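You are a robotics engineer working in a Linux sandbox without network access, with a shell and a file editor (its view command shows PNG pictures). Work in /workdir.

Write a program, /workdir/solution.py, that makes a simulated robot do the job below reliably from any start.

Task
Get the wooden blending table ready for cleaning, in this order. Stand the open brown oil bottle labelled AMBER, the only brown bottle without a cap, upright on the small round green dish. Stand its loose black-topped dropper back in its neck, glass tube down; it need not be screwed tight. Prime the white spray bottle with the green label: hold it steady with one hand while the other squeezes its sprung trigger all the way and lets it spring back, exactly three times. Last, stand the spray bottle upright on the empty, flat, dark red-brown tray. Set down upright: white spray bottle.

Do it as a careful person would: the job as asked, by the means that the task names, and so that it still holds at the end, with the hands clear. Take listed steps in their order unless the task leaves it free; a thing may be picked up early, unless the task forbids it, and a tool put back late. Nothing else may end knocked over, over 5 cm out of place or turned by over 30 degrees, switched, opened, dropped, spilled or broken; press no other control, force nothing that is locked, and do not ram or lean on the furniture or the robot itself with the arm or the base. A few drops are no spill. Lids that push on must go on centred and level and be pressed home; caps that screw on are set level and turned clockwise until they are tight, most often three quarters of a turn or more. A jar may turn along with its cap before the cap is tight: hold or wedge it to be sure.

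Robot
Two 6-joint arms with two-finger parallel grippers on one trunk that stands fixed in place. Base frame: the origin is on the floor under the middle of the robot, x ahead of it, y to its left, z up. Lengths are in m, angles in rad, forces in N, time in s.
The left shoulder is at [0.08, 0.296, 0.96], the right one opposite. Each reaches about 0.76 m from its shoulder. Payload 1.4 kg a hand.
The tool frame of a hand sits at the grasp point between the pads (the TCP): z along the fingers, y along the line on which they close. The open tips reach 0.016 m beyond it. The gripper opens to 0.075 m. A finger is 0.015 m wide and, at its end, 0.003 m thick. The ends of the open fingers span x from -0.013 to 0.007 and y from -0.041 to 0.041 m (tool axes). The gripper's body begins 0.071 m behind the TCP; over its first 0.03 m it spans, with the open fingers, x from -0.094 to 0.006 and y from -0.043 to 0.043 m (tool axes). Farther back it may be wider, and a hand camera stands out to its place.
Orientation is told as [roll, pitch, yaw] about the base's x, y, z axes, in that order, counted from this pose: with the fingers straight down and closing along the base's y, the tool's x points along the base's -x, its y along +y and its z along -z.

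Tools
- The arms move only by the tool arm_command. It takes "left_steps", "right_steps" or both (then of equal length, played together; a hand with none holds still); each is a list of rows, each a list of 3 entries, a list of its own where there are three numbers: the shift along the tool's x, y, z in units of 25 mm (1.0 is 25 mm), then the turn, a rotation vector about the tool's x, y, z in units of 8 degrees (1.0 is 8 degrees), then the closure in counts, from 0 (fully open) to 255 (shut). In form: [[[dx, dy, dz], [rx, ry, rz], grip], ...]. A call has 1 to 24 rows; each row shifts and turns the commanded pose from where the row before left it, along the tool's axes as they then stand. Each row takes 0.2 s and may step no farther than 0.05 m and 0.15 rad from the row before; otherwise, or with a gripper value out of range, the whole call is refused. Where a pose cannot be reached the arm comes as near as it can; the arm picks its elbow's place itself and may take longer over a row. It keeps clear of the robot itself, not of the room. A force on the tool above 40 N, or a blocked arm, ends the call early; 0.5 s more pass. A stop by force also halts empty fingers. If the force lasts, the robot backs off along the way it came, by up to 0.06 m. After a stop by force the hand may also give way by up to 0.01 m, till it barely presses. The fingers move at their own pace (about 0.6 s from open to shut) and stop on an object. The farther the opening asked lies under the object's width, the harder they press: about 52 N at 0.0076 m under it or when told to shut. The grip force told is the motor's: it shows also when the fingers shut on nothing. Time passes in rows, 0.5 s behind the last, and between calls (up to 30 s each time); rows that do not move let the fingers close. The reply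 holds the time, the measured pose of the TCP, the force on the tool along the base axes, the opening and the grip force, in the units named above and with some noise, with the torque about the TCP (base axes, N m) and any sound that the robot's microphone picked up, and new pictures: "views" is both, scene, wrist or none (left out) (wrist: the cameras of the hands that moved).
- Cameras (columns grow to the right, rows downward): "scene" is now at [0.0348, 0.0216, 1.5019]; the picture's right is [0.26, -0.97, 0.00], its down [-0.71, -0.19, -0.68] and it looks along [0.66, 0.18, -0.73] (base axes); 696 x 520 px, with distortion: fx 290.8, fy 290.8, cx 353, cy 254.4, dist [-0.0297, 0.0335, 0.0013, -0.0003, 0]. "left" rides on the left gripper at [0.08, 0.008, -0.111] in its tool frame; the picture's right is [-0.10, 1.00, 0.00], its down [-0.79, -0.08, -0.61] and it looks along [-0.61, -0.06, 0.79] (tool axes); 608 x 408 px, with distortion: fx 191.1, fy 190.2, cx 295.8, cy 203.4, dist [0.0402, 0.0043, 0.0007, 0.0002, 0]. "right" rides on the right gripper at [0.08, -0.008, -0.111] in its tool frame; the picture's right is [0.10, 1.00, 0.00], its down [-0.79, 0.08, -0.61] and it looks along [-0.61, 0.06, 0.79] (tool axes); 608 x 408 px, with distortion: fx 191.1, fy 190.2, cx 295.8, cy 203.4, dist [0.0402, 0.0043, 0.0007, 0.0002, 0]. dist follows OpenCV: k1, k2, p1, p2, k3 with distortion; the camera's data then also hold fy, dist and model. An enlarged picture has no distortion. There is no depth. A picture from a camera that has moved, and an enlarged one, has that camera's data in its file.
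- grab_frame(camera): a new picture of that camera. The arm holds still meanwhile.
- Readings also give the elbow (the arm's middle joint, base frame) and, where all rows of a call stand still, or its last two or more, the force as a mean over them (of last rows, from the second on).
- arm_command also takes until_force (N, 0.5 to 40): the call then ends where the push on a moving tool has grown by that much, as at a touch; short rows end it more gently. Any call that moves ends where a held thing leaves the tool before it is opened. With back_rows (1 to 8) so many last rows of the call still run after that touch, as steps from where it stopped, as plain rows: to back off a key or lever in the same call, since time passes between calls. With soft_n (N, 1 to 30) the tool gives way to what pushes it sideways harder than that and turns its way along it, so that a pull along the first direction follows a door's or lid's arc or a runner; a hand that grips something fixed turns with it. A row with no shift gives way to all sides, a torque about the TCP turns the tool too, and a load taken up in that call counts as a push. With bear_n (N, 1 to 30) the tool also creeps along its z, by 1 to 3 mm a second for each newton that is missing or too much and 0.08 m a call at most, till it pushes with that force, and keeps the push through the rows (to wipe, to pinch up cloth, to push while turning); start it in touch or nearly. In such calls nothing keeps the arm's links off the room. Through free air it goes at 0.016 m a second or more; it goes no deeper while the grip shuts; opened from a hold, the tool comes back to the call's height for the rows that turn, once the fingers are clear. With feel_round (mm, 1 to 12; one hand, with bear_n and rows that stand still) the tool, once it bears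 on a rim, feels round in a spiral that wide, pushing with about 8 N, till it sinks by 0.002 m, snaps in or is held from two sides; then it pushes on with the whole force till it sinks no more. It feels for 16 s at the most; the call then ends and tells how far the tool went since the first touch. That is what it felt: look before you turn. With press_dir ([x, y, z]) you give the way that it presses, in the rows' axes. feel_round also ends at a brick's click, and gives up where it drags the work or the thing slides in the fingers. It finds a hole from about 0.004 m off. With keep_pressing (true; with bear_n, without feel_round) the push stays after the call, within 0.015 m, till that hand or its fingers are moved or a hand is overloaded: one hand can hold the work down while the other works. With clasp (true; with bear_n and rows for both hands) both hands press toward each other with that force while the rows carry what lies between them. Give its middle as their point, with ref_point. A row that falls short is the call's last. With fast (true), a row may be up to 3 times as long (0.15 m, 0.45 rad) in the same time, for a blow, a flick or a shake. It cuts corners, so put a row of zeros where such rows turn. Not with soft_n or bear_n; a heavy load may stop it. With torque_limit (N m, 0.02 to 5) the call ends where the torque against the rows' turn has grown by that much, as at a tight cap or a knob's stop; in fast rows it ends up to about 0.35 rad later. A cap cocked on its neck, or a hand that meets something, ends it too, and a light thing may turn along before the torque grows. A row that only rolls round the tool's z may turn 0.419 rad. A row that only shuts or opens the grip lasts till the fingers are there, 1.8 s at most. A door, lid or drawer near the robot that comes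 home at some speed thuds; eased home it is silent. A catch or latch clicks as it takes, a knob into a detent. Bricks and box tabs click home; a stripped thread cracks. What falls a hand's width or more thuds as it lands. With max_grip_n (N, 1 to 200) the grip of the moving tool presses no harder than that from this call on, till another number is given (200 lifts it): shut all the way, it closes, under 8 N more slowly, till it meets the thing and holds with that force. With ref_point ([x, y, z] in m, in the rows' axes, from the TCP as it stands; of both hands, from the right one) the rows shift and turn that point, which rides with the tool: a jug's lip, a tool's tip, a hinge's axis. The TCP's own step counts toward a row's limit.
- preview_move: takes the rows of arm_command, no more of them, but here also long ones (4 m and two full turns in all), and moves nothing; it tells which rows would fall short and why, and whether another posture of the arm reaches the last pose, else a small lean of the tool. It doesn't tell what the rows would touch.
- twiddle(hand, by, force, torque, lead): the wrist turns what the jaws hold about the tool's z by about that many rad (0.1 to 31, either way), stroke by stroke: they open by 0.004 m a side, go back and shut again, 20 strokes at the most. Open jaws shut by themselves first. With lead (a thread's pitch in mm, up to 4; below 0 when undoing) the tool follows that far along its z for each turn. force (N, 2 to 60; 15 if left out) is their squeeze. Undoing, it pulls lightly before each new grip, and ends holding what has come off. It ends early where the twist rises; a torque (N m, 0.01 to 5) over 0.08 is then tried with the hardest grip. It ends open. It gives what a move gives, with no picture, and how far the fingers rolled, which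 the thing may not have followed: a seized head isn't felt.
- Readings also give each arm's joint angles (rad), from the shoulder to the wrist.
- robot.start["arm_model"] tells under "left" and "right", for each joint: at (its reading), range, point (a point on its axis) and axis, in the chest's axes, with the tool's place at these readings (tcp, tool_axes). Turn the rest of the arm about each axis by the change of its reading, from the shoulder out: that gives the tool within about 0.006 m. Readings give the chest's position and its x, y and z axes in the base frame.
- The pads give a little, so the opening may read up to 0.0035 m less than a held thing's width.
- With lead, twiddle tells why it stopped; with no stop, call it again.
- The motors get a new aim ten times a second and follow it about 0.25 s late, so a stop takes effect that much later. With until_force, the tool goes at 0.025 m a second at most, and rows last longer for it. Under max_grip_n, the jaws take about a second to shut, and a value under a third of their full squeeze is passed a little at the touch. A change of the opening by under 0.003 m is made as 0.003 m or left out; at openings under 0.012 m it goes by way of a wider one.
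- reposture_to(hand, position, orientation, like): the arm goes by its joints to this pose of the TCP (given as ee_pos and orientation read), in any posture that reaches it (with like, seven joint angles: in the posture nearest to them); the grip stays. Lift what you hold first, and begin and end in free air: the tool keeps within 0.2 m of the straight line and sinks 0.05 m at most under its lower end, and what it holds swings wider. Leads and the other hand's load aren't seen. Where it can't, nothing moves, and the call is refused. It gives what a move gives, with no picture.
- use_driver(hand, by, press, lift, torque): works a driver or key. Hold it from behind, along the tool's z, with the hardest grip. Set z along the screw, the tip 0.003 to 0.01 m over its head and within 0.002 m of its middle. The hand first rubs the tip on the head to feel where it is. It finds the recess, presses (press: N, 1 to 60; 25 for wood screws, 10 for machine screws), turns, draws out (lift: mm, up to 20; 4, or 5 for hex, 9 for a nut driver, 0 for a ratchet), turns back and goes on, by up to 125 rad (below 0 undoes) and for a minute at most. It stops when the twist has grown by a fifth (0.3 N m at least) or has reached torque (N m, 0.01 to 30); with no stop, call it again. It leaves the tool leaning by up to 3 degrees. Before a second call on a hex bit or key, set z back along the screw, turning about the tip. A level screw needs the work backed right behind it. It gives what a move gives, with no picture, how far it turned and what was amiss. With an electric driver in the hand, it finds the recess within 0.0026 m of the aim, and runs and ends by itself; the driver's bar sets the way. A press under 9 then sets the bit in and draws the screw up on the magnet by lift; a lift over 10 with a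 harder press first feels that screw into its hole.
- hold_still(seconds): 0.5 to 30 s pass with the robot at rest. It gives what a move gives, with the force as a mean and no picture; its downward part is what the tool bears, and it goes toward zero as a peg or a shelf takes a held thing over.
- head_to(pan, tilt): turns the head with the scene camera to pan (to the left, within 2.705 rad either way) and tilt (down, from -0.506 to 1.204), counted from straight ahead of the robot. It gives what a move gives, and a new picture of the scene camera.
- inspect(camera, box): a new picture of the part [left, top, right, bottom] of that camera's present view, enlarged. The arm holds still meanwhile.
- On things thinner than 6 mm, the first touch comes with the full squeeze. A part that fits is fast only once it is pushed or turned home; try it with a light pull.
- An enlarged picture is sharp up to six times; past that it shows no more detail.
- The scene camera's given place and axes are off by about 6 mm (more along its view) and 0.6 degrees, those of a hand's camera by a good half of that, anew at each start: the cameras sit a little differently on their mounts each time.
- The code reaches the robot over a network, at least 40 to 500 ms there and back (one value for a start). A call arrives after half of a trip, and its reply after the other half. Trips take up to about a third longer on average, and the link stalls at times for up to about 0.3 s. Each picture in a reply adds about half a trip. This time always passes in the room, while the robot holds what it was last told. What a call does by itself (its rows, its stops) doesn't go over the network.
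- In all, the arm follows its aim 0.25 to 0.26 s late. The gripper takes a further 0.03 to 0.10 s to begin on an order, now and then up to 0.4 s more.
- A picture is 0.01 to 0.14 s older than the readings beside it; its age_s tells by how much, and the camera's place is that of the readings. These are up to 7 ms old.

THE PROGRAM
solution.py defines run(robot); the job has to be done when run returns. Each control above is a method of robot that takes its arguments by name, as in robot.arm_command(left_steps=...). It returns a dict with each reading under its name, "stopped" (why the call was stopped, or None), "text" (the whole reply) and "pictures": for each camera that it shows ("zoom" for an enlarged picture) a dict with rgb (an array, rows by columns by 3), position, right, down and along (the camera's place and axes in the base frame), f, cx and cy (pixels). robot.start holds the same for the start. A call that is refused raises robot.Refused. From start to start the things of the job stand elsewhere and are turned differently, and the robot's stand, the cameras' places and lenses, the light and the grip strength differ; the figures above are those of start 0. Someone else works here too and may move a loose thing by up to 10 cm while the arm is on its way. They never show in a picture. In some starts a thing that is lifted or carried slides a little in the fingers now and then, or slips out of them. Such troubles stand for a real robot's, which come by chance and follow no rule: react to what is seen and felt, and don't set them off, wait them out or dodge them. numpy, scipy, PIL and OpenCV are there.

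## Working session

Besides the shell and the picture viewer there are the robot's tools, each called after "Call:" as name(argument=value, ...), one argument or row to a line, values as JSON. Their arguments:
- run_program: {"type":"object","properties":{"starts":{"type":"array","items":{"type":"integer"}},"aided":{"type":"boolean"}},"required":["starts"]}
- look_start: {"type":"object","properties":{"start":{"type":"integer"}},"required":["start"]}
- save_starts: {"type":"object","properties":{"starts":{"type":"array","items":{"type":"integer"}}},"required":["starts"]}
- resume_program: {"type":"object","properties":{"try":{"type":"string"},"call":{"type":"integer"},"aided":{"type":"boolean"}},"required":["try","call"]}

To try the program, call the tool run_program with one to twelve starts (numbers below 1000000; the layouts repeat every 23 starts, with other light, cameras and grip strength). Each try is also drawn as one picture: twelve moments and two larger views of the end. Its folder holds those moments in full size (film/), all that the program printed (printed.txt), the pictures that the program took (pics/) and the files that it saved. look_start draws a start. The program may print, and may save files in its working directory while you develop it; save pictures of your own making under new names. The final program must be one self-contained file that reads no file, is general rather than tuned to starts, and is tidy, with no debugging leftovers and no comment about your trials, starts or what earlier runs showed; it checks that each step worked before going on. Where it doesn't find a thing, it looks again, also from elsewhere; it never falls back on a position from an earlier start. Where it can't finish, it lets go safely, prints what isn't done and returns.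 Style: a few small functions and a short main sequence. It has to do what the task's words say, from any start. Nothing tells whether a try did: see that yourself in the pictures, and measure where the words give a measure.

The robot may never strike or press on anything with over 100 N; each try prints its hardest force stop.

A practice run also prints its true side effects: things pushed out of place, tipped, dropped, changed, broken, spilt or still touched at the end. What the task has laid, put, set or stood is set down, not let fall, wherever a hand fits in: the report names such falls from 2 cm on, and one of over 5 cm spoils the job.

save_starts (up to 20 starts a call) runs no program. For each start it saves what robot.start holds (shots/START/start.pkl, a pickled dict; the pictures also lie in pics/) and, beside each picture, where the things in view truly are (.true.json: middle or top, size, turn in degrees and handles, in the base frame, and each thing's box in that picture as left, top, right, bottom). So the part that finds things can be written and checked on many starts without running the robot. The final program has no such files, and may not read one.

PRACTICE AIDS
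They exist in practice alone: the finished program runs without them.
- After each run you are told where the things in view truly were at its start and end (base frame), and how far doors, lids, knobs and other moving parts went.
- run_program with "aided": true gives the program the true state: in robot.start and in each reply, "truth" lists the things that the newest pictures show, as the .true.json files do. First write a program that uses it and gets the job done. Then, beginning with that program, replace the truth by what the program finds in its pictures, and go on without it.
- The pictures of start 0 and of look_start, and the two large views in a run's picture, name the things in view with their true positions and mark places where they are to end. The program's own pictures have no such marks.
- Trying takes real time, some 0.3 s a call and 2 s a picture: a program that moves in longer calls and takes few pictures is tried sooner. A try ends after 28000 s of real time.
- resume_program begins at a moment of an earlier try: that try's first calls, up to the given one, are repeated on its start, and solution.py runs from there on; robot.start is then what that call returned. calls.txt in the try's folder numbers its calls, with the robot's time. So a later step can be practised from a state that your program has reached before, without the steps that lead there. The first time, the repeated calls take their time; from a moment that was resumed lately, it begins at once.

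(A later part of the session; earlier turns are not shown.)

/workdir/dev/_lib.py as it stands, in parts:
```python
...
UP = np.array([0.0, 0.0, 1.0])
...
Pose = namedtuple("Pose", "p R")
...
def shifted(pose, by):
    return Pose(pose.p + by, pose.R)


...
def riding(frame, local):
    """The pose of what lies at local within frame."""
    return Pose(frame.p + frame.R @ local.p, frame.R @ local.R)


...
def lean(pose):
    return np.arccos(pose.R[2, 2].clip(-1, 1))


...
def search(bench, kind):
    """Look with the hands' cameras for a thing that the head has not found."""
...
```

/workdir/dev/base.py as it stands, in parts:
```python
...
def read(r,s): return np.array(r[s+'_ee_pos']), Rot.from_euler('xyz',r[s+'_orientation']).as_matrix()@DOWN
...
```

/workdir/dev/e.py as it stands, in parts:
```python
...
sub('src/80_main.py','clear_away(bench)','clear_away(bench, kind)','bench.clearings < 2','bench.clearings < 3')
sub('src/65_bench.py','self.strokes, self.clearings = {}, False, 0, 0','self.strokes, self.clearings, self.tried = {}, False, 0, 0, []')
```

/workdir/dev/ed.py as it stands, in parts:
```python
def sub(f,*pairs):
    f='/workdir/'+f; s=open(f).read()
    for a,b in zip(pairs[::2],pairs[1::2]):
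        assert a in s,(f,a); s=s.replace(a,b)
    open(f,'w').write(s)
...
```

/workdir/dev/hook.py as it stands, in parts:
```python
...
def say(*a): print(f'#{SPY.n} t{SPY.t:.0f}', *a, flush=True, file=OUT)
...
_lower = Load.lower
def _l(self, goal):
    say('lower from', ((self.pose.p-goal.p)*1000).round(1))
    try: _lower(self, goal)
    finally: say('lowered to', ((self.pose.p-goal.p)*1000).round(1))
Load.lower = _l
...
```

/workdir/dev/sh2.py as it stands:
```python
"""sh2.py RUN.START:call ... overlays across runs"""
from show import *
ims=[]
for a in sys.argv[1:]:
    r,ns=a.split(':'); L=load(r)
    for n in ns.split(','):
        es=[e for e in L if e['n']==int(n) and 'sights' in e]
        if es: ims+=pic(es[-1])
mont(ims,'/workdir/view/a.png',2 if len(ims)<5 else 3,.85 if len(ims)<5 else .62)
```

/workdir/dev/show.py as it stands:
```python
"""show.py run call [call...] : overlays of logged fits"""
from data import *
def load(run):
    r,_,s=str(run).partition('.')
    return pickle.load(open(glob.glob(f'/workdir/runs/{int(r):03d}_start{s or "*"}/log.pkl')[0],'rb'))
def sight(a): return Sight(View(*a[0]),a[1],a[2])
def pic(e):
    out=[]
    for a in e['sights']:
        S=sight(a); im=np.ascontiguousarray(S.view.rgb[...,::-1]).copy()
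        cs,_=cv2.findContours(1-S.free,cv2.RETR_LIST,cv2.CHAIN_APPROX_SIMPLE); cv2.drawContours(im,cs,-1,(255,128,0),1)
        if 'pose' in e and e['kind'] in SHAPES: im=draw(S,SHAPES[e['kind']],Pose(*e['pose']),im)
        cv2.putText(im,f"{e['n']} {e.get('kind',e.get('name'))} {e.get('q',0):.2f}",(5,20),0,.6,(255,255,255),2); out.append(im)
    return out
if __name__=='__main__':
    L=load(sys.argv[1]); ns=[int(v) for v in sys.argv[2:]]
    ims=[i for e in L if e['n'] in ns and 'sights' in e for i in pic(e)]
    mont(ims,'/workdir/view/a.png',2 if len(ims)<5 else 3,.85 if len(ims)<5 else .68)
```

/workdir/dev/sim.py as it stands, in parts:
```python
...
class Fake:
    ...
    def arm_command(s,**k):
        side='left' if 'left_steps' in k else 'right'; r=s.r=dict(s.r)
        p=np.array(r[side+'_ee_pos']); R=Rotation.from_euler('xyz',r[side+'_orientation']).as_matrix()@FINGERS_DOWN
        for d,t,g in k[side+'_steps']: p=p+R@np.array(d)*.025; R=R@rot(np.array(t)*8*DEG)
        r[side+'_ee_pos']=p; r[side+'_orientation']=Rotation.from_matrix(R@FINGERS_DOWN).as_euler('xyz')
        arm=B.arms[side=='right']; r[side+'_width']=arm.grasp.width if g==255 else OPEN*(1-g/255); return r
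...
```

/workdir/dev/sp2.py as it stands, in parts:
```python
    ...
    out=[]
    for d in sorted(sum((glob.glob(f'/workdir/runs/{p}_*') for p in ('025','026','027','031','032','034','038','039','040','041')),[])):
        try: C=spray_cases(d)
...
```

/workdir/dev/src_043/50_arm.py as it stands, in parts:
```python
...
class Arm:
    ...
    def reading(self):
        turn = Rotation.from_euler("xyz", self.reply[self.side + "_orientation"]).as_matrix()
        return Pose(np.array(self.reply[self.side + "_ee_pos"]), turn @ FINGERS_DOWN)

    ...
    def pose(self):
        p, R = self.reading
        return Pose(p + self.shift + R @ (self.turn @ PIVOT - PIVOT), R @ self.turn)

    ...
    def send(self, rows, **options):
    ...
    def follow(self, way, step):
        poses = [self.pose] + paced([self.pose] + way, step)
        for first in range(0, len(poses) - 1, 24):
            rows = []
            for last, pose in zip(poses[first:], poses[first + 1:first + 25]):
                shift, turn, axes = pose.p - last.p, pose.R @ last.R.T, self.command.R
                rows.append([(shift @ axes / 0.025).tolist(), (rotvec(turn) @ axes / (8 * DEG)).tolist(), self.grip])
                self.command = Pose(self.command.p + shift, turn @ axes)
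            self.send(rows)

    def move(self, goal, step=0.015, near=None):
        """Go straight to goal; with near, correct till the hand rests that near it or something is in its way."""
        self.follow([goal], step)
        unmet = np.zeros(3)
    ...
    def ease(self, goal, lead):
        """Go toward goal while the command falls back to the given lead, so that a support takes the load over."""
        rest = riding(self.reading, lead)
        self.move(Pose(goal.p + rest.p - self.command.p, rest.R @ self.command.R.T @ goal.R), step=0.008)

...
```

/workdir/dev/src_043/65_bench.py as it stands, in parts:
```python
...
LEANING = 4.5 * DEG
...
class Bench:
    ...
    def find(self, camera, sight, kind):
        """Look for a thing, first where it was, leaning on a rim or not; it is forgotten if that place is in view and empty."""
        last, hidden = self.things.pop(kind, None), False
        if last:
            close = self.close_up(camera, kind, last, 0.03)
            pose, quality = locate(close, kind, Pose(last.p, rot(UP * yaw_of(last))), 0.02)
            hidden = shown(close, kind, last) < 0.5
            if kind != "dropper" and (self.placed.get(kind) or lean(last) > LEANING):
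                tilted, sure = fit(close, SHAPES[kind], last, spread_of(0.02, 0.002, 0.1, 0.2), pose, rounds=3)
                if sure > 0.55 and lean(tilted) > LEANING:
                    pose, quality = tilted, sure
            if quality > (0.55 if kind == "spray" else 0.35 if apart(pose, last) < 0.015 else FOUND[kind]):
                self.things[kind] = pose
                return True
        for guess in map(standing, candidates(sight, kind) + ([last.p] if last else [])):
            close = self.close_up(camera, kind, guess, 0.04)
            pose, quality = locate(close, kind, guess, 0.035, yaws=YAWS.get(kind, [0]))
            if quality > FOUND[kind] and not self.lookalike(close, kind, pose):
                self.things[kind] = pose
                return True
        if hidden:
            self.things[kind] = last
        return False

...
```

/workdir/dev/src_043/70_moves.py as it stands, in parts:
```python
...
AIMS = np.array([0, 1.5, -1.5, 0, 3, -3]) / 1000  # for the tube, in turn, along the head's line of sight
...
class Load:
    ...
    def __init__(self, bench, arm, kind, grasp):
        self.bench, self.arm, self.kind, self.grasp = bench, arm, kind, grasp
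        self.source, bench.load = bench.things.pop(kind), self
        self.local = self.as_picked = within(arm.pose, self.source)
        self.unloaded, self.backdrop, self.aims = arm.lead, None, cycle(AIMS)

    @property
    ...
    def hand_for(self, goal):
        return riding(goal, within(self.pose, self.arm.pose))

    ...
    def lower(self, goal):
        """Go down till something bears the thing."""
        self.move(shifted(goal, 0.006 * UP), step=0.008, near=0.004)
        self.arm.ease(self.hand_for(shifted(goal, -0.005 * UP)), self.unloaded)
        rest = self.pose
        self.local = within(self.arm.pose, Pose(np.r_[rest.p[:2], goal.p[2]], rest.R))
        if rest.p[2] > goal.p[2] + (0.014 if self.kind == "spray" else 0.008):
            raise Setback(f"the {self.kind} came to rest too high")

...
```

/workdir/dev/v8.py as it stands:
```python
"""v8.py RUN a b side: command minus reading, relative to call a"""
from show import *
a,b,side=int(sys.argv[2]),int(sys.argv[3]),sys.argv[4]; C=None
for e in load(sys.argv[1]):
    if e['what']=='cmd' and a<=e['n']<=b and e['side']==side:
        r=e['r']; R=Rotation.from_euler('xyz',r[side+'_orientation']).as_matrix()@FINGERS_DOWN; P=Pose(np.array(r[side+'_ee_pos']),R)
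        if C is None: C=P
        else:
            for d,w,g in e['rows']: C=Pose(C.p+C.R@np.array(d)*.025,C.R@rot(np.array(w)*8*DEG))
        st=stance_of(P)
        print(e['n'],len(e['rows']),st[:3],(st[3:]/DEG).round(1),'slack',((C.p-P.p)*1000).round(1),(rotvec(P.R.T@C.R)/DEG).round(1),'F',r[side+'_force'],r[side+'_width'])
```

```bash
cd /workdir/dev; awk '{n=substr($1,2)+0} n>=118 && n<=250' ../runs/044_start5007/log.txt | grep -vE "locate (spray|tray)" | cut -c1-140 | head -70; python sh2.py 44.5007:139,146,147,245
```

```text
#120 t104   locate bottle q0.57 -guess [-1.5  0.3  0.3] -true [-6.6  7.5 -0. ] lean 0.0/0
#121 t104   fit dropper q0.97 -guess [-1.1  2.8  0.7] -true [ 0.6  5.2 -3.9] lean 0.6/2
#122 t104   tube px [6. 8.] sure 0.92
#122 t104 REL est [ -0.4   0.  112.4] err [ 3.6  0.  -3.6]
#123 t106   TIP [ 2.2 -0.6  6.1] 79
#124 t107   TIP [-0.9 -0.5 -0.4] 76
#125 t107   TIP [-0.9 -0.5  0.4] 74
#126 t108   TIP [-0.  -0.4 -1.5] 71
#127 t109   TIP [-0.   0.2 -1.3] 66
#128 t110   TIP [-0.  -0.3 -2.6] 60
#129 t111   TIP [-0.5  1.   0.7] 52
#130 t112   TIP [ 0.3 -0.8  3.2] 35
#131 t114   TIP [ 0.8 -0.9  4.6] 20
#136 t118   TIP [-0.4  0.4 -0.9] 10
#139 t119   locate bottle q0.25 -guess [-0.2 -7.6  5.2] -true [3.7 9.6 2.9] lean 0.0/9
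#139 t119 SETBACK the bottle is not in front of the hand
#145 t128   locate dropper q0.44 -guess [-7.5 -1.9  0. ] -true [-4.6 10.3 -2.8] lean 0.0/8
#146 t128   locate bottle q0.27 -guess [-8.7 -6.7  0. ] -true [-3.8 10.5 -2.3] lean 0.0/8
#146 t128   fit bottle q0.54 -guess [-12.3 -15.7   1.2] -true [-4.8  8.6 -1.8] lean 9.4/8
#147 t128   locate bottle q0.19 -guess [-0.7  4.8  0. ] -true [-3.7  8.8 -6.5] lean 0.0/8
#148 t128   locate bottle q0.69 -guess [-5.7 -5.9  0. ] -true [319.3 590.1  -6.5] lean 0.0/8
#149 t128   locate bottle q0.48 -guess [-5.8 -9.5  0. ] -true [251.2 210.5  -6.5] lean 0.0/8
#150 t128   locate bottle q0.47 -guess [-5.8 -0.1 -0. ] -true [211.2 351.9  -6.5] lean 0.0/8
#151 t128   locate bottle q0.49 -guess [-10.   -6.9   0. ] -true [359.  -58.9  -6.5] lean 0.0/8
#152 t128   locate bottle q0.25 -guess [33.7  1.3  0. ] -true [38.6 18.5 -6.5] lean 0.0/8
#153 t128   locate fallen bottle q0.38 -guess [30.8 24.3  0. ] -true [ 59.7  31.4 -30.6] lean 0.0/8 yaw 31/154
#154 t128   locate fallen bottle q0.33 -guess [  0.6 -36.5   0. ] -true [ 253.7 -363.   -30.6] lean 0.0/8 yaw -91/154
#155 t128   locate fallen bottle q0.48 -guess [49.2  9.1  0. ] -true [273.3 218.  -30.6] lean 0.0/8 yaw 19/154
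#156 t128   locate fallen bottle q0.30 -guess [-2.1 10.7 -0. ] -true [231.9 424.3 -30.6] lean 0.0/8 yaw 43/154
#157 t128   locate fallen bottle q0.34 -guess [ 4.3 31.1  0. ] -true [ 253.5 -410.4  -30.6] lean 0.0/8 yaw 91/154
#158 t128   locate dish q0.73 -guess [-1.4  0.3  0. ] -true [-7.8  8.8  0.2] lean 0.0/0
#159 t128 SURVEY unseen ['bottle'] gone ['bottle'] fallen [] edge 0.38 clutter 25
#162 t134   locate bottle q0.20 -guess [-35.1  16.4  -0. ] -true [ 1.9 -3.6 -6.5] lean 0.0/8
#163 t134   locate bottle q0.32 -guess [ 16.3 -12.9   0. ] -true [-22.7  11.1  -6.5] lean 0.0/8
#164 t134   locate bottle q0.22 -guess [-8.6  8.7 -0. ] -true [164.4 336.7  -6.5] lean 0.0/8
#165 t134   locate bottle q0.38 -guess [ 2.  -3.4 -0. ] -true [295.  -39.4  -6.5] lean 0.0/8
#166 t134   locate bottle q0.29 -guess [7.  2.8 0. ] -true [200.  206.8  -6.5] lean 0.0/8
#170 t140   locate bottle q0.15 -guess [-12.9   8.5  -0. ] -true [ 48.1 -43.5  -6.5] lean 0.0/8
#171 t140   locate bottle q0.29 -guess [ 25.3 -18.7   0. ] -true [  6.3 -10.7  -6.5] lean 0.0/8
#172 t140   locate bottle q0.35 -guess [-9.6  0.9  0. ] -true [113.4 121.9  -0.5] lean 0.0/0
#173 t140   locate bottle q0.50 -guess [-8.8  1.2  0. ] -true [ 98.2 178.2  -0.5] lean 0.0/0
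#174 t140   locate bottle q0.19 -guess [-30.9  19.    0. ] -true [-5.9 -5.  -6.5] lean 0.0/8
#178 t146   locate bottle q0.40 -guess [ 9.1 14.8  0. ] -true [10.1 10.8 -6.5] lean 0.0/8
#179 t146   locate bottle q0.16 -guess [-67.2 -73.7  -0. ] -true [217.8 418.3  -6.5] lean 0.0/8
#180 t146   locate bottle q0.56 -guess [-6.9  3.8  0. ] -true [374.1 -64.2  -6.5] lean 0.0/8
#181 t146   locate bottle q0.29 -guess [ 0.5 39.4  0. ] -true [329.5 591.4  -6.5] lean 0.0/8
#182 t146   locate bottle q0.12 -guess [-8.9 25.1 -0. ] -true [ -47.9 -238.9   -6.5] lean 0.0/8
#186 t152   locate bottle q0.41 -guess [12.5 14.7  0. ] -true [ 9.5 10.7 -6.5] lean 0.0/8
#187 t152   locate bottle q0.51 -guess [-3.9  5.   0. ] -true [373.1 -67.   -6.5] lean 0.0/8
#188 t152   locate bottle q0.10 -guess [-31.5  -7.1  -0. ] -true [ -70.5 -307.1   -6.5] lean 0.0/8
#189 t152   locate bottle q0.15 -guess [-63.3 -72.   -0. ] -true [149.7 180.   -6.5] lean 0.0/8
#190 t152   locate bottle q0.42 -guess [ -7.3 -10.4   0. ] -true [261.7 205.6  -6.5] lean 0.0/8
#191 t155 SETBACK the bottle is not to be seen
#194 t156   locate dropper q0.40 -guess [ 1.3 -1.4  0. ] -true [-3.2  8.9 -2.8] lean 0.0/8
#195 t156   locate bottle q0.26 -guess [43.  12.9  0. ] -true [40.  16.9 -6.5] lean 0.0/8
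#196 t156   locate bottle q0.70 -guess [-4.9 -4.9  0. ] -true [320.1 587.1  -6.5] lean 0.0/8
#197 t156   locate bottle q0.48 -guess [-4.1 -7.7  0. ] -true [252.9 208.3  -6.5] lean 0.0/8
#198 t156   locate bottle q0.49 -guess [-11.1  -5.3   0. ] -true [361.9 -61.3  -6.5] lean 0.0/8
#199 t156   locate bottle q0.49 -guess [-4.7 -6.6 -0. ] -true [212.3 349.4  -6.5] lean 0.0/8
#200 t156   locate fallen bottle q0.38 -guess [32.4 26.2  0. ] -true [ 61.2  29.4 -30.6] lean 0.0/8 yaw 31/154
#201 t156   locate fallen bottle q0.32 -guess [ -0.3 -31.    0. ] -true [ 256.9 -361.5  -30.6] lean 0.0/8 yaw -91/154
#202 t156   locate fallen bottle q0.48 -guess [50.9 10.8  0. ] -true [274.9 215.7 -30.6] lean 0.0/8 yaw 19/154
#203 t156   locate fallen bottle q0.31 -guess [-4.3 11.9 -0. ] -true [233.6 421.5 -30.6] lean 0.0/8 yaw 42/154
#204 t156   locate fallen bottle q0.34 -guess [ 3.7 31.1  0. ] -true [ 256.9 -414.4  -30.6] lean 0.0/8 yaw 91/154
#205 t156   locate dish q0.74 -guess [ 1.4 -2.   0. ] -true [-6.4  6.8  0.2] lean 0.0/0
#206 t156 SURVEY unseen ['bottle'] gone ['bottle'] fallen [] edge 0.38 clutter 27
#209 t162   locate bottle q0.33 -guess [ 7.1 -1.   0. ] -true [-3.9  3.  -6.5] lean 0.0/8
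#210 t162   locate bottle q0.21 -guess [-34.1  15.3   0. ] -true [ 22.9 -12.7  -6.5] lean 0.0/8
#211 t162   locate bottle q0.30 -guess [-10.9   6.7  -0. ] -true [190.1 342.7  -6.5] lean 0.0/8
#212 t162   locate bottle q0.31 -guess [-66.8 -20.3  -0. ] -true [194.2 395.7  -6.5] lean 0.0/8
```

View /workdir/view/a.png

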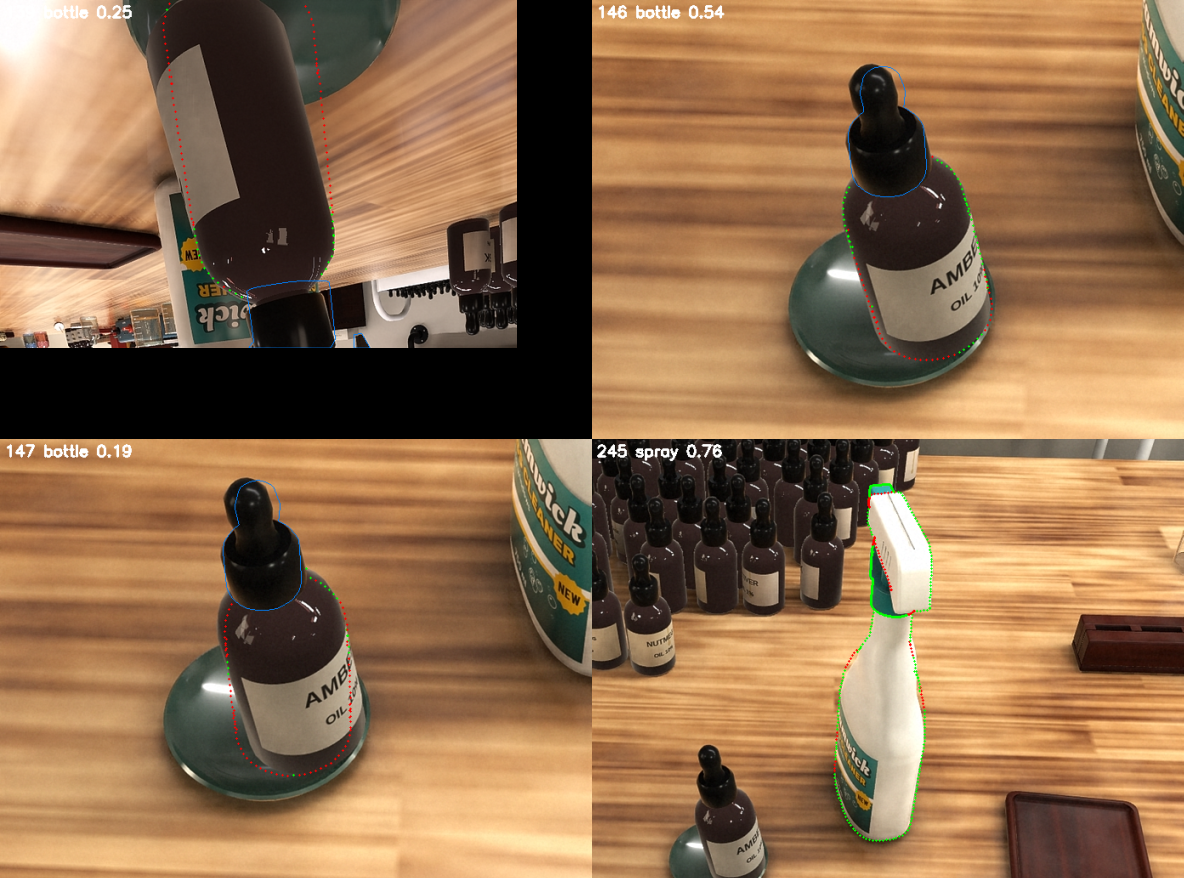

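```bash
cd /workdir/dev; python v8.py 44.5007 122 140 left | cut -c1-170; awk '{n=substr($1,2)+0} n>=212 && n<=250' ../runs/044_start5007/log.txt | grep -E "q0.[4-9]|SET|SURV" | grep -vE "locate (spray|tray)" | cut -c1-140 | head -30
```

```text
123 1 [0.467 0.067 1.113] [-39.8  29.3] slack [0. 0. 0.] [0. 0. 0.] F [-1.5, 0.4, -1.9] 0.0262
124 2 [0.465 0.066 1.104] [-39.8  30.3] slack [0.6 0.5 0.4] [-0.  -0.1  0.1] F [2.6, 1.3, 1.4] 0.0262
125 1 [0.466 0.066 1.103] [-39.9  30.3] slack [ 1.2  1.  -0.1] [-0.1 -0.3  0.2] F [2.6, -1.1, 2.2] 0.0262
126 1 [0.466 0.066 1.098] [-39.7  30.3] slack [1.  1.4 1.4] [-0.  -0.4  0.3] F [5.1, -1.8, 3.4] 0.0262
127 1 [0.467 0.067 1.093] [-39.6  30.5] slack [0.5 1.4 2.8] [ 0.  -0.8  0.5] F [4.1, -0.8, 2.4] 0.0262
128 1 [0.466 0.066 1.085] [-39.9  30.4] slack [0.2 1.8 5.5] [-0.1 -1.1  0.6] F [3.4, -1.3, 2.1] 0.0262
129 2 [0.465 0.068 1.081] [-39.9  29.9] slack [1.  0.6 4.7] [-0.2 -0.9  0.5] F [6.3, -1.5, 3.3] 0.0262
130 4 [0.466 0.066 1.066] [-40.   29.7] slack [1.4 1.2 1.5] [-0.3 -0.4  0.2] F [2.2, -0.9, 1.7] 0.0262
131 4 [0.466 0.066 1.053] [-40.   29.4] slack [ 1.5  1.6 -3.2] [-0.3  0.3 -0. ] F [1.0, 0.2, 1.8] 0.0262
132 3 [0.466 0.067 1.039] [-39.5  29.8] slack [ 1.3  1.2 -4.4] [ 0.1  0.7 -0.2] F [-2.7, 1.3, 0.8] 0.0262
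133 1 [0.466 0.066 1.036] [-40.   30.3] slack [ 1.9  1.8 -2.9] [-0.   0.5 -0.2] F [2.4, -0.5, 2.3] 0.0262
134 1 [0.466 0.068 1.036] [-39.8  30.3] slack [ 1.8  0.8 -1. ] [-0.   0.4 -0.2] F [-1.9, 1.1, -1.1] 0.0262
135 1 [0.465 0.066 1.036] [-39.8  30.3] slack [2.5 1.1 0.3] [-0.1  0.2 -0.2] F [1.0, -0.2, -0.1] 0.0262
136 1 [0.466 0.067 1.037] [-39.8  30.3] slack [2.7 0.9 1.3] [-0.1 -0.  -0.2] F [-3.3, 1.6, -2.0] 0.0262
137 1 [0.466 0.067 1.037] [-39.8  30.2] slack [2.5 1.  0.8] [-0.   0.1 -0.2] F [-4.3, 1.3, -2.4] 0.0363
140 1 [0.467 0.067 1.037] [-39.8  30.2] slack [2.  0.5 0.6] [-0.   0.1 -0.2] F [-3.1, 1.0, -1.5] 0.075
#213 t162   locate bottle q0.40 -guess [ 2.1 -5.  -0. ] -true [223.1 107.   -6.5] lean 0.0/8
#217 t168   locate bottle q0.47 -guess [ 4.9 -5.2 -0. ] -true [-8.1 -0.2 -0.5] lean 0.0/0
#221 t168   locate bottle q0.52 -guess [-6.5  1.6 -0. ] -true [ 92.5 178.6  -0.5] lean 0.0/0
#225 t174   locate bottle q0.44 -guess [ 9.1 14.6  0.1] -true [10.1 14.6 -6.4] lean 0.0/8
#239 t190 SETBACK the bottle is not in front of the hand
#246 t201   locate dropper q0.43 -guess [ 1.7 -0.7  0. ] -true [-1.5  8.2 -2.8] lean 0.0/8
#247 t201   fit bottle q0.57 -guess [-12.2 -15.7   1.7] -true [ 1.8  6.8 -5.6] lean 10.9/8
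#248 t201   locate dish q0.96 -guess [ 1.6 -0.2  0. ] -true [-4.8  6.6  0.2] lean 0.0/0
#249 t201 SURVEY unseen [] gone [] fallen [] edge 0.38 clutter 28
```

```bash
cd /workdir/dev; cat > mkrep.py <<'E'
"""mkrep.py RUN.S a b: a solution.py that replays arm calls a..b with the truth after each"""
from show import *
a,b=int(sys.argv[2]),int(sys.argv[3])
calls=[(e['n'],e['side'],e['rows']) for e in load(sys.argv[1]) if e['what']=='cmd' and a<=e['n']<=b]
open('/workdir/solution.py','w').write(f'''import numpy as np
CALLS={calls!r}
def run(robot):
    def tell(n,r):
        t=robot.grab_frame(camera='scene')['truth']; p=np.array(r[side+'_ee_pos'])
        near=lambda k:min((x for x in t if x['name']==k),key=lambda x:np.linalg.norm(x['centre']-p))
        print(n,p,r[side+'_width'],r.get('heard'),*[(near(k)['centre'],near(k)['tilt'],near(k)['yaw']) for k in ('dropper bottle','dropper cap')])
    side=CALLS[0][1]; tell(0,robot.start)
    for n,side,rows in CALLS:
        tell(n,robot.arm_command(**{{side+'_steps':rows}}))
''')
E
python mkrep.py 44.5007 124 140; sed -n 121,140p ../runs/044_start5007/calls.txt | cut -c1-100
```

```text
121 104.6 s inspect
122 104.8 s inspect
123 105.7 s arm_command
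124 106.6 s arm_command
125 107.4 s arm_command
126 108.2 s arm_command
127 109.0 s arm_command
128 109.8 s arm_command
129 110.8 s arm_command
130 112.2 s arm_command
131 113.6 s arm_command
132 114.8 s arm_command
133 115.6 s arm_command
134 116.4 s arm_command
135 117.2 s arm_command
136 118.0 s arm_command
137 119.0 s arm_command
138 119.1 s grab_frame
139 119.3 s inspect
140 120.4 s arm_command
```

Call:
resume_program(
  try="044_start5007",
  call=123,
  aided=true,
)

```text
start 5007: the program ran to its end; ended at 122 s after 31 calls; force stops 0; side effects: none; picture: runs/045_start5007/film.png
truly, at the start (base frame, m): dropper bottle middle [0.623, 0.106, 0.977], turned 15.0 degrees; card dish middle [0.464, 0.067, 0.935], turned -125.0 degrees; dropper cap middle [0.57, 0.2, 0.985], turned -90.0 degrees; trigger bottle of glass cleaner middle [0.544, -0.059, 1.065], turned -167.0 degrees; spray bottle trigger middle [0.58, -0.051, 1.155], turned to -0.0 degrees (shut 0.0, open 20.0); card tray middle [0.467, -0.224, 0.936], turned -5.0 degrees; dropper bottle middle [0.677, 0.401, 0.977], turned -126.0 degrees; dropper cap middle [0.677, 0.401, 1.004], turned -126.0 degrees; dropper bottle middle [0.681, 0.455, 0.977], turned 167.0 degrees; dropper bottle middle [0.718, 0.259, 0.977], turned 72.0 degrees; dropper cap middle [0.681, 0.455, 1.004], turned 167.0 degrees; dropper bottle middle [0.718, 0.206, 0.977], turned -133.0 degrees; dropper cap middle [0.718, 0.259, 1.004], turned 72.0 degrees; dropper bottle middle [0.712, 0.157, 0.977], turned -43.0 degrees; dropper cap middle [0.718, 0.206, 1.004], turned -133.0 degrees
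truly, at the end (base frame, m): dropper bottle middle [0.456, 0.063, 0.981], turned -32.0 degrees; card dish middle [0.464, 0.067, 0.935], turned -125.0 degrees; dropper cap middle [0.455, 0.063, 1.01], turned -122.0 degrees; trigger bottle of glass cleaner middle [0.544, -0.059, 1.065], turned -167.0 degrees; spray bottle trigger middle [0.58, -0.051, 1.155], turned to -0.0 degrees (shut 0.0, open 20.0); card tray middle [0.467, -0.224, 0.936], turned -5.0 degrees; dropper cap middle [0.712, 0.157, 1.004], turned -43.0 degrees; dropper bottle middle [0.712, 0.157, 0.977], turned -43.0 degrees; dropper cap middle [0.718, 0.206, 1.004], turned -133.0 degrees; dropper cap middle [0.718, 0.259, 1.004], turned 72.0 degrees; dropper bottle middle [0.816, 0.049, 0.994], turned -145.0 degrees; dropper bottle middle [0.816, 0.1, 0.994], turned 146.0 degrees; dropper bottle middle [0.813, 0.157, 0.994], turned 170.0 degrees; dropper cap middle [0.83, -0.013, 1.004], turned 162.0 degrees; dropper bottle middle [0.83, -0.013, 0.977], turned 162.0 degrees; dropper cap middle [0.773, 0.298, 1.004], turned 142.0 degrees
truly, parts that move: spray bottle trigger turns from 0 (shut) to 20 (open) degrees: -0 at the start, -0 to -0 on the way, -0 at the end
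0 [0.4673 0.0665 1.1129] 0.0262 None ([0.469, 0.066, 0.981], 0, -35.0) ([0.466, 0.065, 1.098], 2, -140.0)
124 [0.4657 0.0659 1.1049] 0.0262 None ([0.469, 0.066, 0.981], 0, -35.0) ([0.465, 0.066, 1.09], 2, -140.0)
125 [0.4658 0.0665 1.1033] 0.0262 None ([0.469, 0.066, 0.981], 0, -35.0) ([0.465, 0.066, 1.088], 2, -140.0)
126 [0.4658 0.0668 1.0992] 0.0262 None ([0.469, 0.066, 0.981], 0, -35.0) ([0.465, 0.066, 1.084], 1, -140.0)
127 [0.4663 0.0664 1.0931] 0.0262 None ([0.469, 0.066, 0.981], 0, -35.0) ([0.465, 0.066, 1.078], 2, -140.0)
128 [0.4662 0.0658 1.0866] 0.0262 None ([0.469, 0.066, 0.981], 0, -35.0) ([0.466, 0.065, 1.071], 2, -141.0)
129 [0.4658 0.0673 1.0802] 0.0262 None ([0.469, 0.066, 0.981], 0, -35.0) ([0.465, 0.066, 1.065], 2, -141.0)
130 [0.466  0.0658 1.0661] 0.0262 None ([0.469, 0.066, 0.981], 0, -35.0) ([0.712, 0.157, 1.004], 0, -43.0)
131 [0.466  0.0666 1.0519] 0.0262 None ([0.469, 0.066, 0.981], 0, -35.0) ([0.712, 0.157, 1.004], 0, -43.0)
132 [0.4662 0.0673 1.0391] 0.0262 None ([0.469, 0.066, 0.981], 0, -35.0) ([0.712, 0.157, 1.004], 0, -43.0)
133 [0.4667 0.067  1.0371] 0.0262 None ([0.469, 0.066, 0.981], 0, -35.0) ([0.712, 0.157, 1.004], 0, -43.0)
134 [0.4672 0.0678 1.0367] 0.0262 None ([0.469, 0.066, 0.981], 0, -35.0) ([0.712, 0.157, 1.004], 0, -43.0)
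135 [0.4665 0.0674 1.0365] 0.0262 None ([0.469, 0.066, 0.981], 0, -35.0) ([0.712, 0.157, 1.004], 0, -43.0)
136 [0.4669 0.0674 1.0376] 0.0262 None ([0.469, 0.066, 0.981], 0, -35.0) ([0.712, 0.157, 1.004], 0, -43.0)
137 [0.4667 0.0671 1.0377] 0.0363 None ([0.457, 0.064, 0.981], 2, -32.0) ([0.458, 0.064, 1.011], 3, -122.0)
140 [0.4666 0.0672 1.038 ] 0.075 None ([0.456, 0.063, 0.981], 0, -32.0) ([0.455, 0.063, 1.01], 0, -122.0)
```

```bash
cd /workdir
cd dev; cat > kick.py <<'E'
from show import *
import re
rows=[]
for d in sorted(sum((glob.glob(f'/workdir/runs/{p}_*') for p in sys.argv[1:]),[])):
    try: txt=open(d+'/log.txt').read().split('\n'); L=pickle.load(open(d+'/log.pkl','rb'))
    except Exception: continue
    vec=lambda s:np.array(s.split(),float); err=None
    def bottle(n):
        for e in L:
            if e['n']==n and e.get('kind')=='bottle' and e['truth'].get('bottle'):
                return min(e['truth']['bottle'],key=lambda t:np.linalg.norm(t['centre']-e['guess'][0]))
    for i,l in enumerate(txt):
        if 'locate bottle' in l: nb=int(l.split()[0][1:])
        if m:=re.search(r'REL est .* err \[(.*)\]',l): err=vec(m[1]); n0=nb
        if (m:=re.search(r'TIP \[(.*)\] 10$',l)) and err is not None and np.isfinite(err).all() and 'locate bottle' in txt[i+1]:
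            tip=vec(m[1])-err; a,b=bottle(n0),bottle(int(txt[i+1].split()[0][1:]))
            c=next((x for x in txt[i:i+5] if 'COLLAR' in x),'COLLAR ? true [0 0 0] 0 0'); z=vec(re.search(r'true \[(.*)\]',c)[1])[2]
            seq=[]
            for x in txt[i:]:
                if 'SURVEY' in x: break
                if 'locate bottle' in x and bottle(int(x.split()[0][1:])): seq.append(bottle(int(x.split()[0][1:])))
            if a and b:
                mv=np.linalg.norm(np.subtract(a['centre'],b['centre'])[:2])*1000; tot=np.linalg.norm(np.subtract(a['centre'],seq[-1]['centre'])[:2])*1000
                rows.append((np.hypot(*tip[:2]),tip[2],z,mv,tot,len(seq),max(s['tilt'] for s in seq),d.split('/')[-1][1:].replace('_start','.')))
R=np.array([r[:7] for r in rows]); print(len(R))
for r in rows:
    if r[3]>4 or r[4]>7: print(np.round(r[:7],1),r[7])
for lo,hi in ((0,1),(1,2),(2,3),(3,9)):
    m=(R[:,0]>=lo)&(R[:,0]<hi); print('off',lo,hi,m.sum(),'seated at once',(R[m,2]<32).mean().round(2),'jump',R[m,3].mean().round(1),'total',R[m,4].mean().round(1))
for lo,hi in ((-9,-1),(-1,1),(1,3),(3,12)):
    m=(R[:,1]>=lo)&(R[:,1]<hi); print('dz',lo,hi,m.sum(),'seated at once',(R[m,2]<32).mean().round(2),'jump',R[m,3].mean().round(1),'total',R[m,4].mean().round(1))
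E
python kick.py 025 026 027 031 032 034 038 040 042 043 044
```

```text
74
[ 1.1  0.9 38.   0.   9.8  3.   3. ] 26.29
[ 0.6  2.5 29.   5.   5.   2.   0. ] 27.33
[ 0.3  2.5 38.   0.  10.   3.   3. ] 27.42
[ 1.1  3.3 29.   4.   4.   2.   0. ] 31.44
[ 1.4  2.1 37.   0.   8.9  3.   4. ] 31.52
[ 4.   2.6 37.   0.  10.   3.   3. ] 32.62
[ 0.8  4.9 29.  10.3 10.3  2.   0. ] 38.762206
[ 2.8  2.9 38.   0.  11.7  3.   3. ] 38.844340
[ 1.4  1.6 33.  10.   8.1  3.   0. ] 42.1673
[ 0.9  3.6 38.   0.  12.   4.   3. ] 43.5
[ 2.1  2.1 38.   0.  11.4  7.   3. ] 44.5000
[ 0.9  2.8 38.   0.  11.4  4.   4. ] 44.5004
[ 4.   2.7  0.  13.5 14.1  8.   9. ] 44.5007
off 0 1 30 seated at once 0.7 jump 0.8 total 2.4
off 1 2 33 seated at once 0.58 jump 0.8 total 2.5
off 2 3 6 seated at once 0.33 jump 0.2 total 4.5
off 3 9 5 seated at once 0.6 jump 3.3 total 5.8
dz -9 -1 0 seated at once nan jump nan total nan
dz -1 1 3 seated at once 0.67 jump 0.0 total 3.3
dz 1 3 39 seated at once 0.49 jump 0.9 total 3.4
dz 3 12 32 seated at once 0.75 jump 1.0 total 2.1/workdir/dev/kick.py:31: RuntimeWarning: Mean of empty slice.
  m=(R[:,1]>=lo)&(R[:,1]<hi); print('dz',lo,hi,m.sum(),'seated at once',(R[m,2]<32).mean().round(2),'jump',R[m,3].mean().round(1),'total',R[m,4].mean().round(1))
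numpy/_core/_methods.py:144: RuntimeWarning: invalid value encountered in scalar divide
  ret = ret.dtype.type(ret / rcount)
```

```bash
cd /workdir; python - <<'E'
import glob,re,numpy as np
out={'bottle':[],'spray':[],'dropper':[]}
for d in sorted(glob.glob('runs/03[1-9]_*')+glob.glob('runs/04[0-4]_*')):
    try: t=open(d+'/log.txt').read().split('\n')
    except: continue
    kind=None
    for l in t:
        if m:=re.search(r'PLAN (?:up fallen )?(bottle|spray|dropper)',l): kind=m[1]
        if m:=re.search(r'lower from \[(.*)\]',l): a=np.array(m[1].split(),float)
        if (m:=re.search(r'lowered to \[(.*)\]',l)) and kind:
            b=np.array(m[1].split(),float); out[kind].append((np.hypot(*(b-a)[:2]),np.hypot(*b[:2]),d[6:]))
for k,v in out.items():
    if v:
        x=np.array([r[:2] for r in v]); print(k,len(v),np.percentile(x,[50,75,90,97],axis=0).round(1).T,[(round(a),round(b),n) for a,b,n in sorted(v)[-8:]])
E
```

```text
bottle 90 [[3.  4.4 6.3 8.2]
 [2.7 4.  5.4 7.2]] [(6, 4, '38_start269402'), (7, 6, '38_start926474'), (7, 6, '39_start3473'), (7, 7, '31_start44'), (8, 6, '32_start67'), (9, 7, '32_start65'), (17, 16, '44_start5003'), (47, 47, '44_start5003')]
spray 134 [[ 3.2  5.1  7.4 11.2]
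 [ 2.6  4.2  6.3 11.2]] [(9, 7, '38_start680072'), (10, 2, '32_start58'), (10, 11, '38_start762206'), (11, 17, '38_start433670'), (12, 8, '31_start54'), (14, 13, '38_start433670'), (16, 16, '32_start57'), (17, 16, '31_start45')]
dropper 4 [[3.3 4.1 4.6 4.8]
 [0.9 1.5 2.3 2.6]] [(1, 0, '41_start1'), (3, 1, '39_start1673'), (4, 3, '41_start773'), (5, 1, '41_start773')]
```

```bash
cd /workdir/dev && python - <<'E'
from ed import *
sub('src/50_arm.py','''            rows = []
            for last''','''            rows, lead = [], self.lead
            for last''',
'''            self.send(rows)

''','''            self.send(rows)
            if "out of reach" in self.reply["text"]:  # the command has stayed behind with the tool
                self.command = riding(self.reading, lead)

''')
sub('src/70_moves.py','''        self.unloaded, self.backdrop, self.aims = arm.lead, None, cycle(AIMS)
''','''        arm.command = Pose(arm.reading.p, arm.command.R)
        self.unloaded, self.backdrop, self.aims = arm.lead, None, cycle(AIMS)
''',
'''        self.arm.ease(self.hand_for(shifted(goal, -0.005 * UP)), self.unloaded)
''','''        if self.kind != "spray":  # too light to bend the arm
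            self.unloaded = self.arm.lead
        self.arm.ease(self.hand_for(shifted(goal, -0.006 * UP)), self.unloaded)
''')
sub('src/65_bench.py','if sure > 0.55 and lean(tilted) > LEANING:','if sure > 0.45 and lean(tilted) > LEANING:')
sub('dev/hook.py','''    try: _lower(self, goal)
    finally: say('lowered to', ((self.pose.p-goal.p)*1000).round(1))''','''    was = self.local
    try: _lower(self, goal)
    finally: say('lowered to', ((riding(self.arm.pose, was).p-goal.p)*1000).round(1))''')
E
sed -n 6,13p sim.py; cd ..; dev/build.sh dev/hook.py
```

```text
class Fake:
    def __init__(s,start): s.start=start; s.r={k:v for k,v in start.items() if k!='pictures'}; s.r['stopped']=None
    def arm_command(s,**k):
        side='left' if 'left_steps' in k else 'right'; r=s.r=dict(s.r)
        p=np.array(r[side+'_ee_pos']); R=Rotation.from_euler('xyz',r[side+'_orientation']).as_matrix()@FINGERS_DOWN
        for d,t,g in k[side+'_steps']: p=p+R@np.array(d)*.025; R=R@rot(np.array(t)*8*DEG)
        r[side+'_ee_pos']=p; r[side+'_orientation']=Rotation.from_matrix(R@FINGERS_DOWN).as_euler('xyz')
        arm=B.arms[side=='right']; r[side+'_width']=arm.grasp.width if g==255 else OPEN*(1-g/255); return r
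1727 solution.py
```

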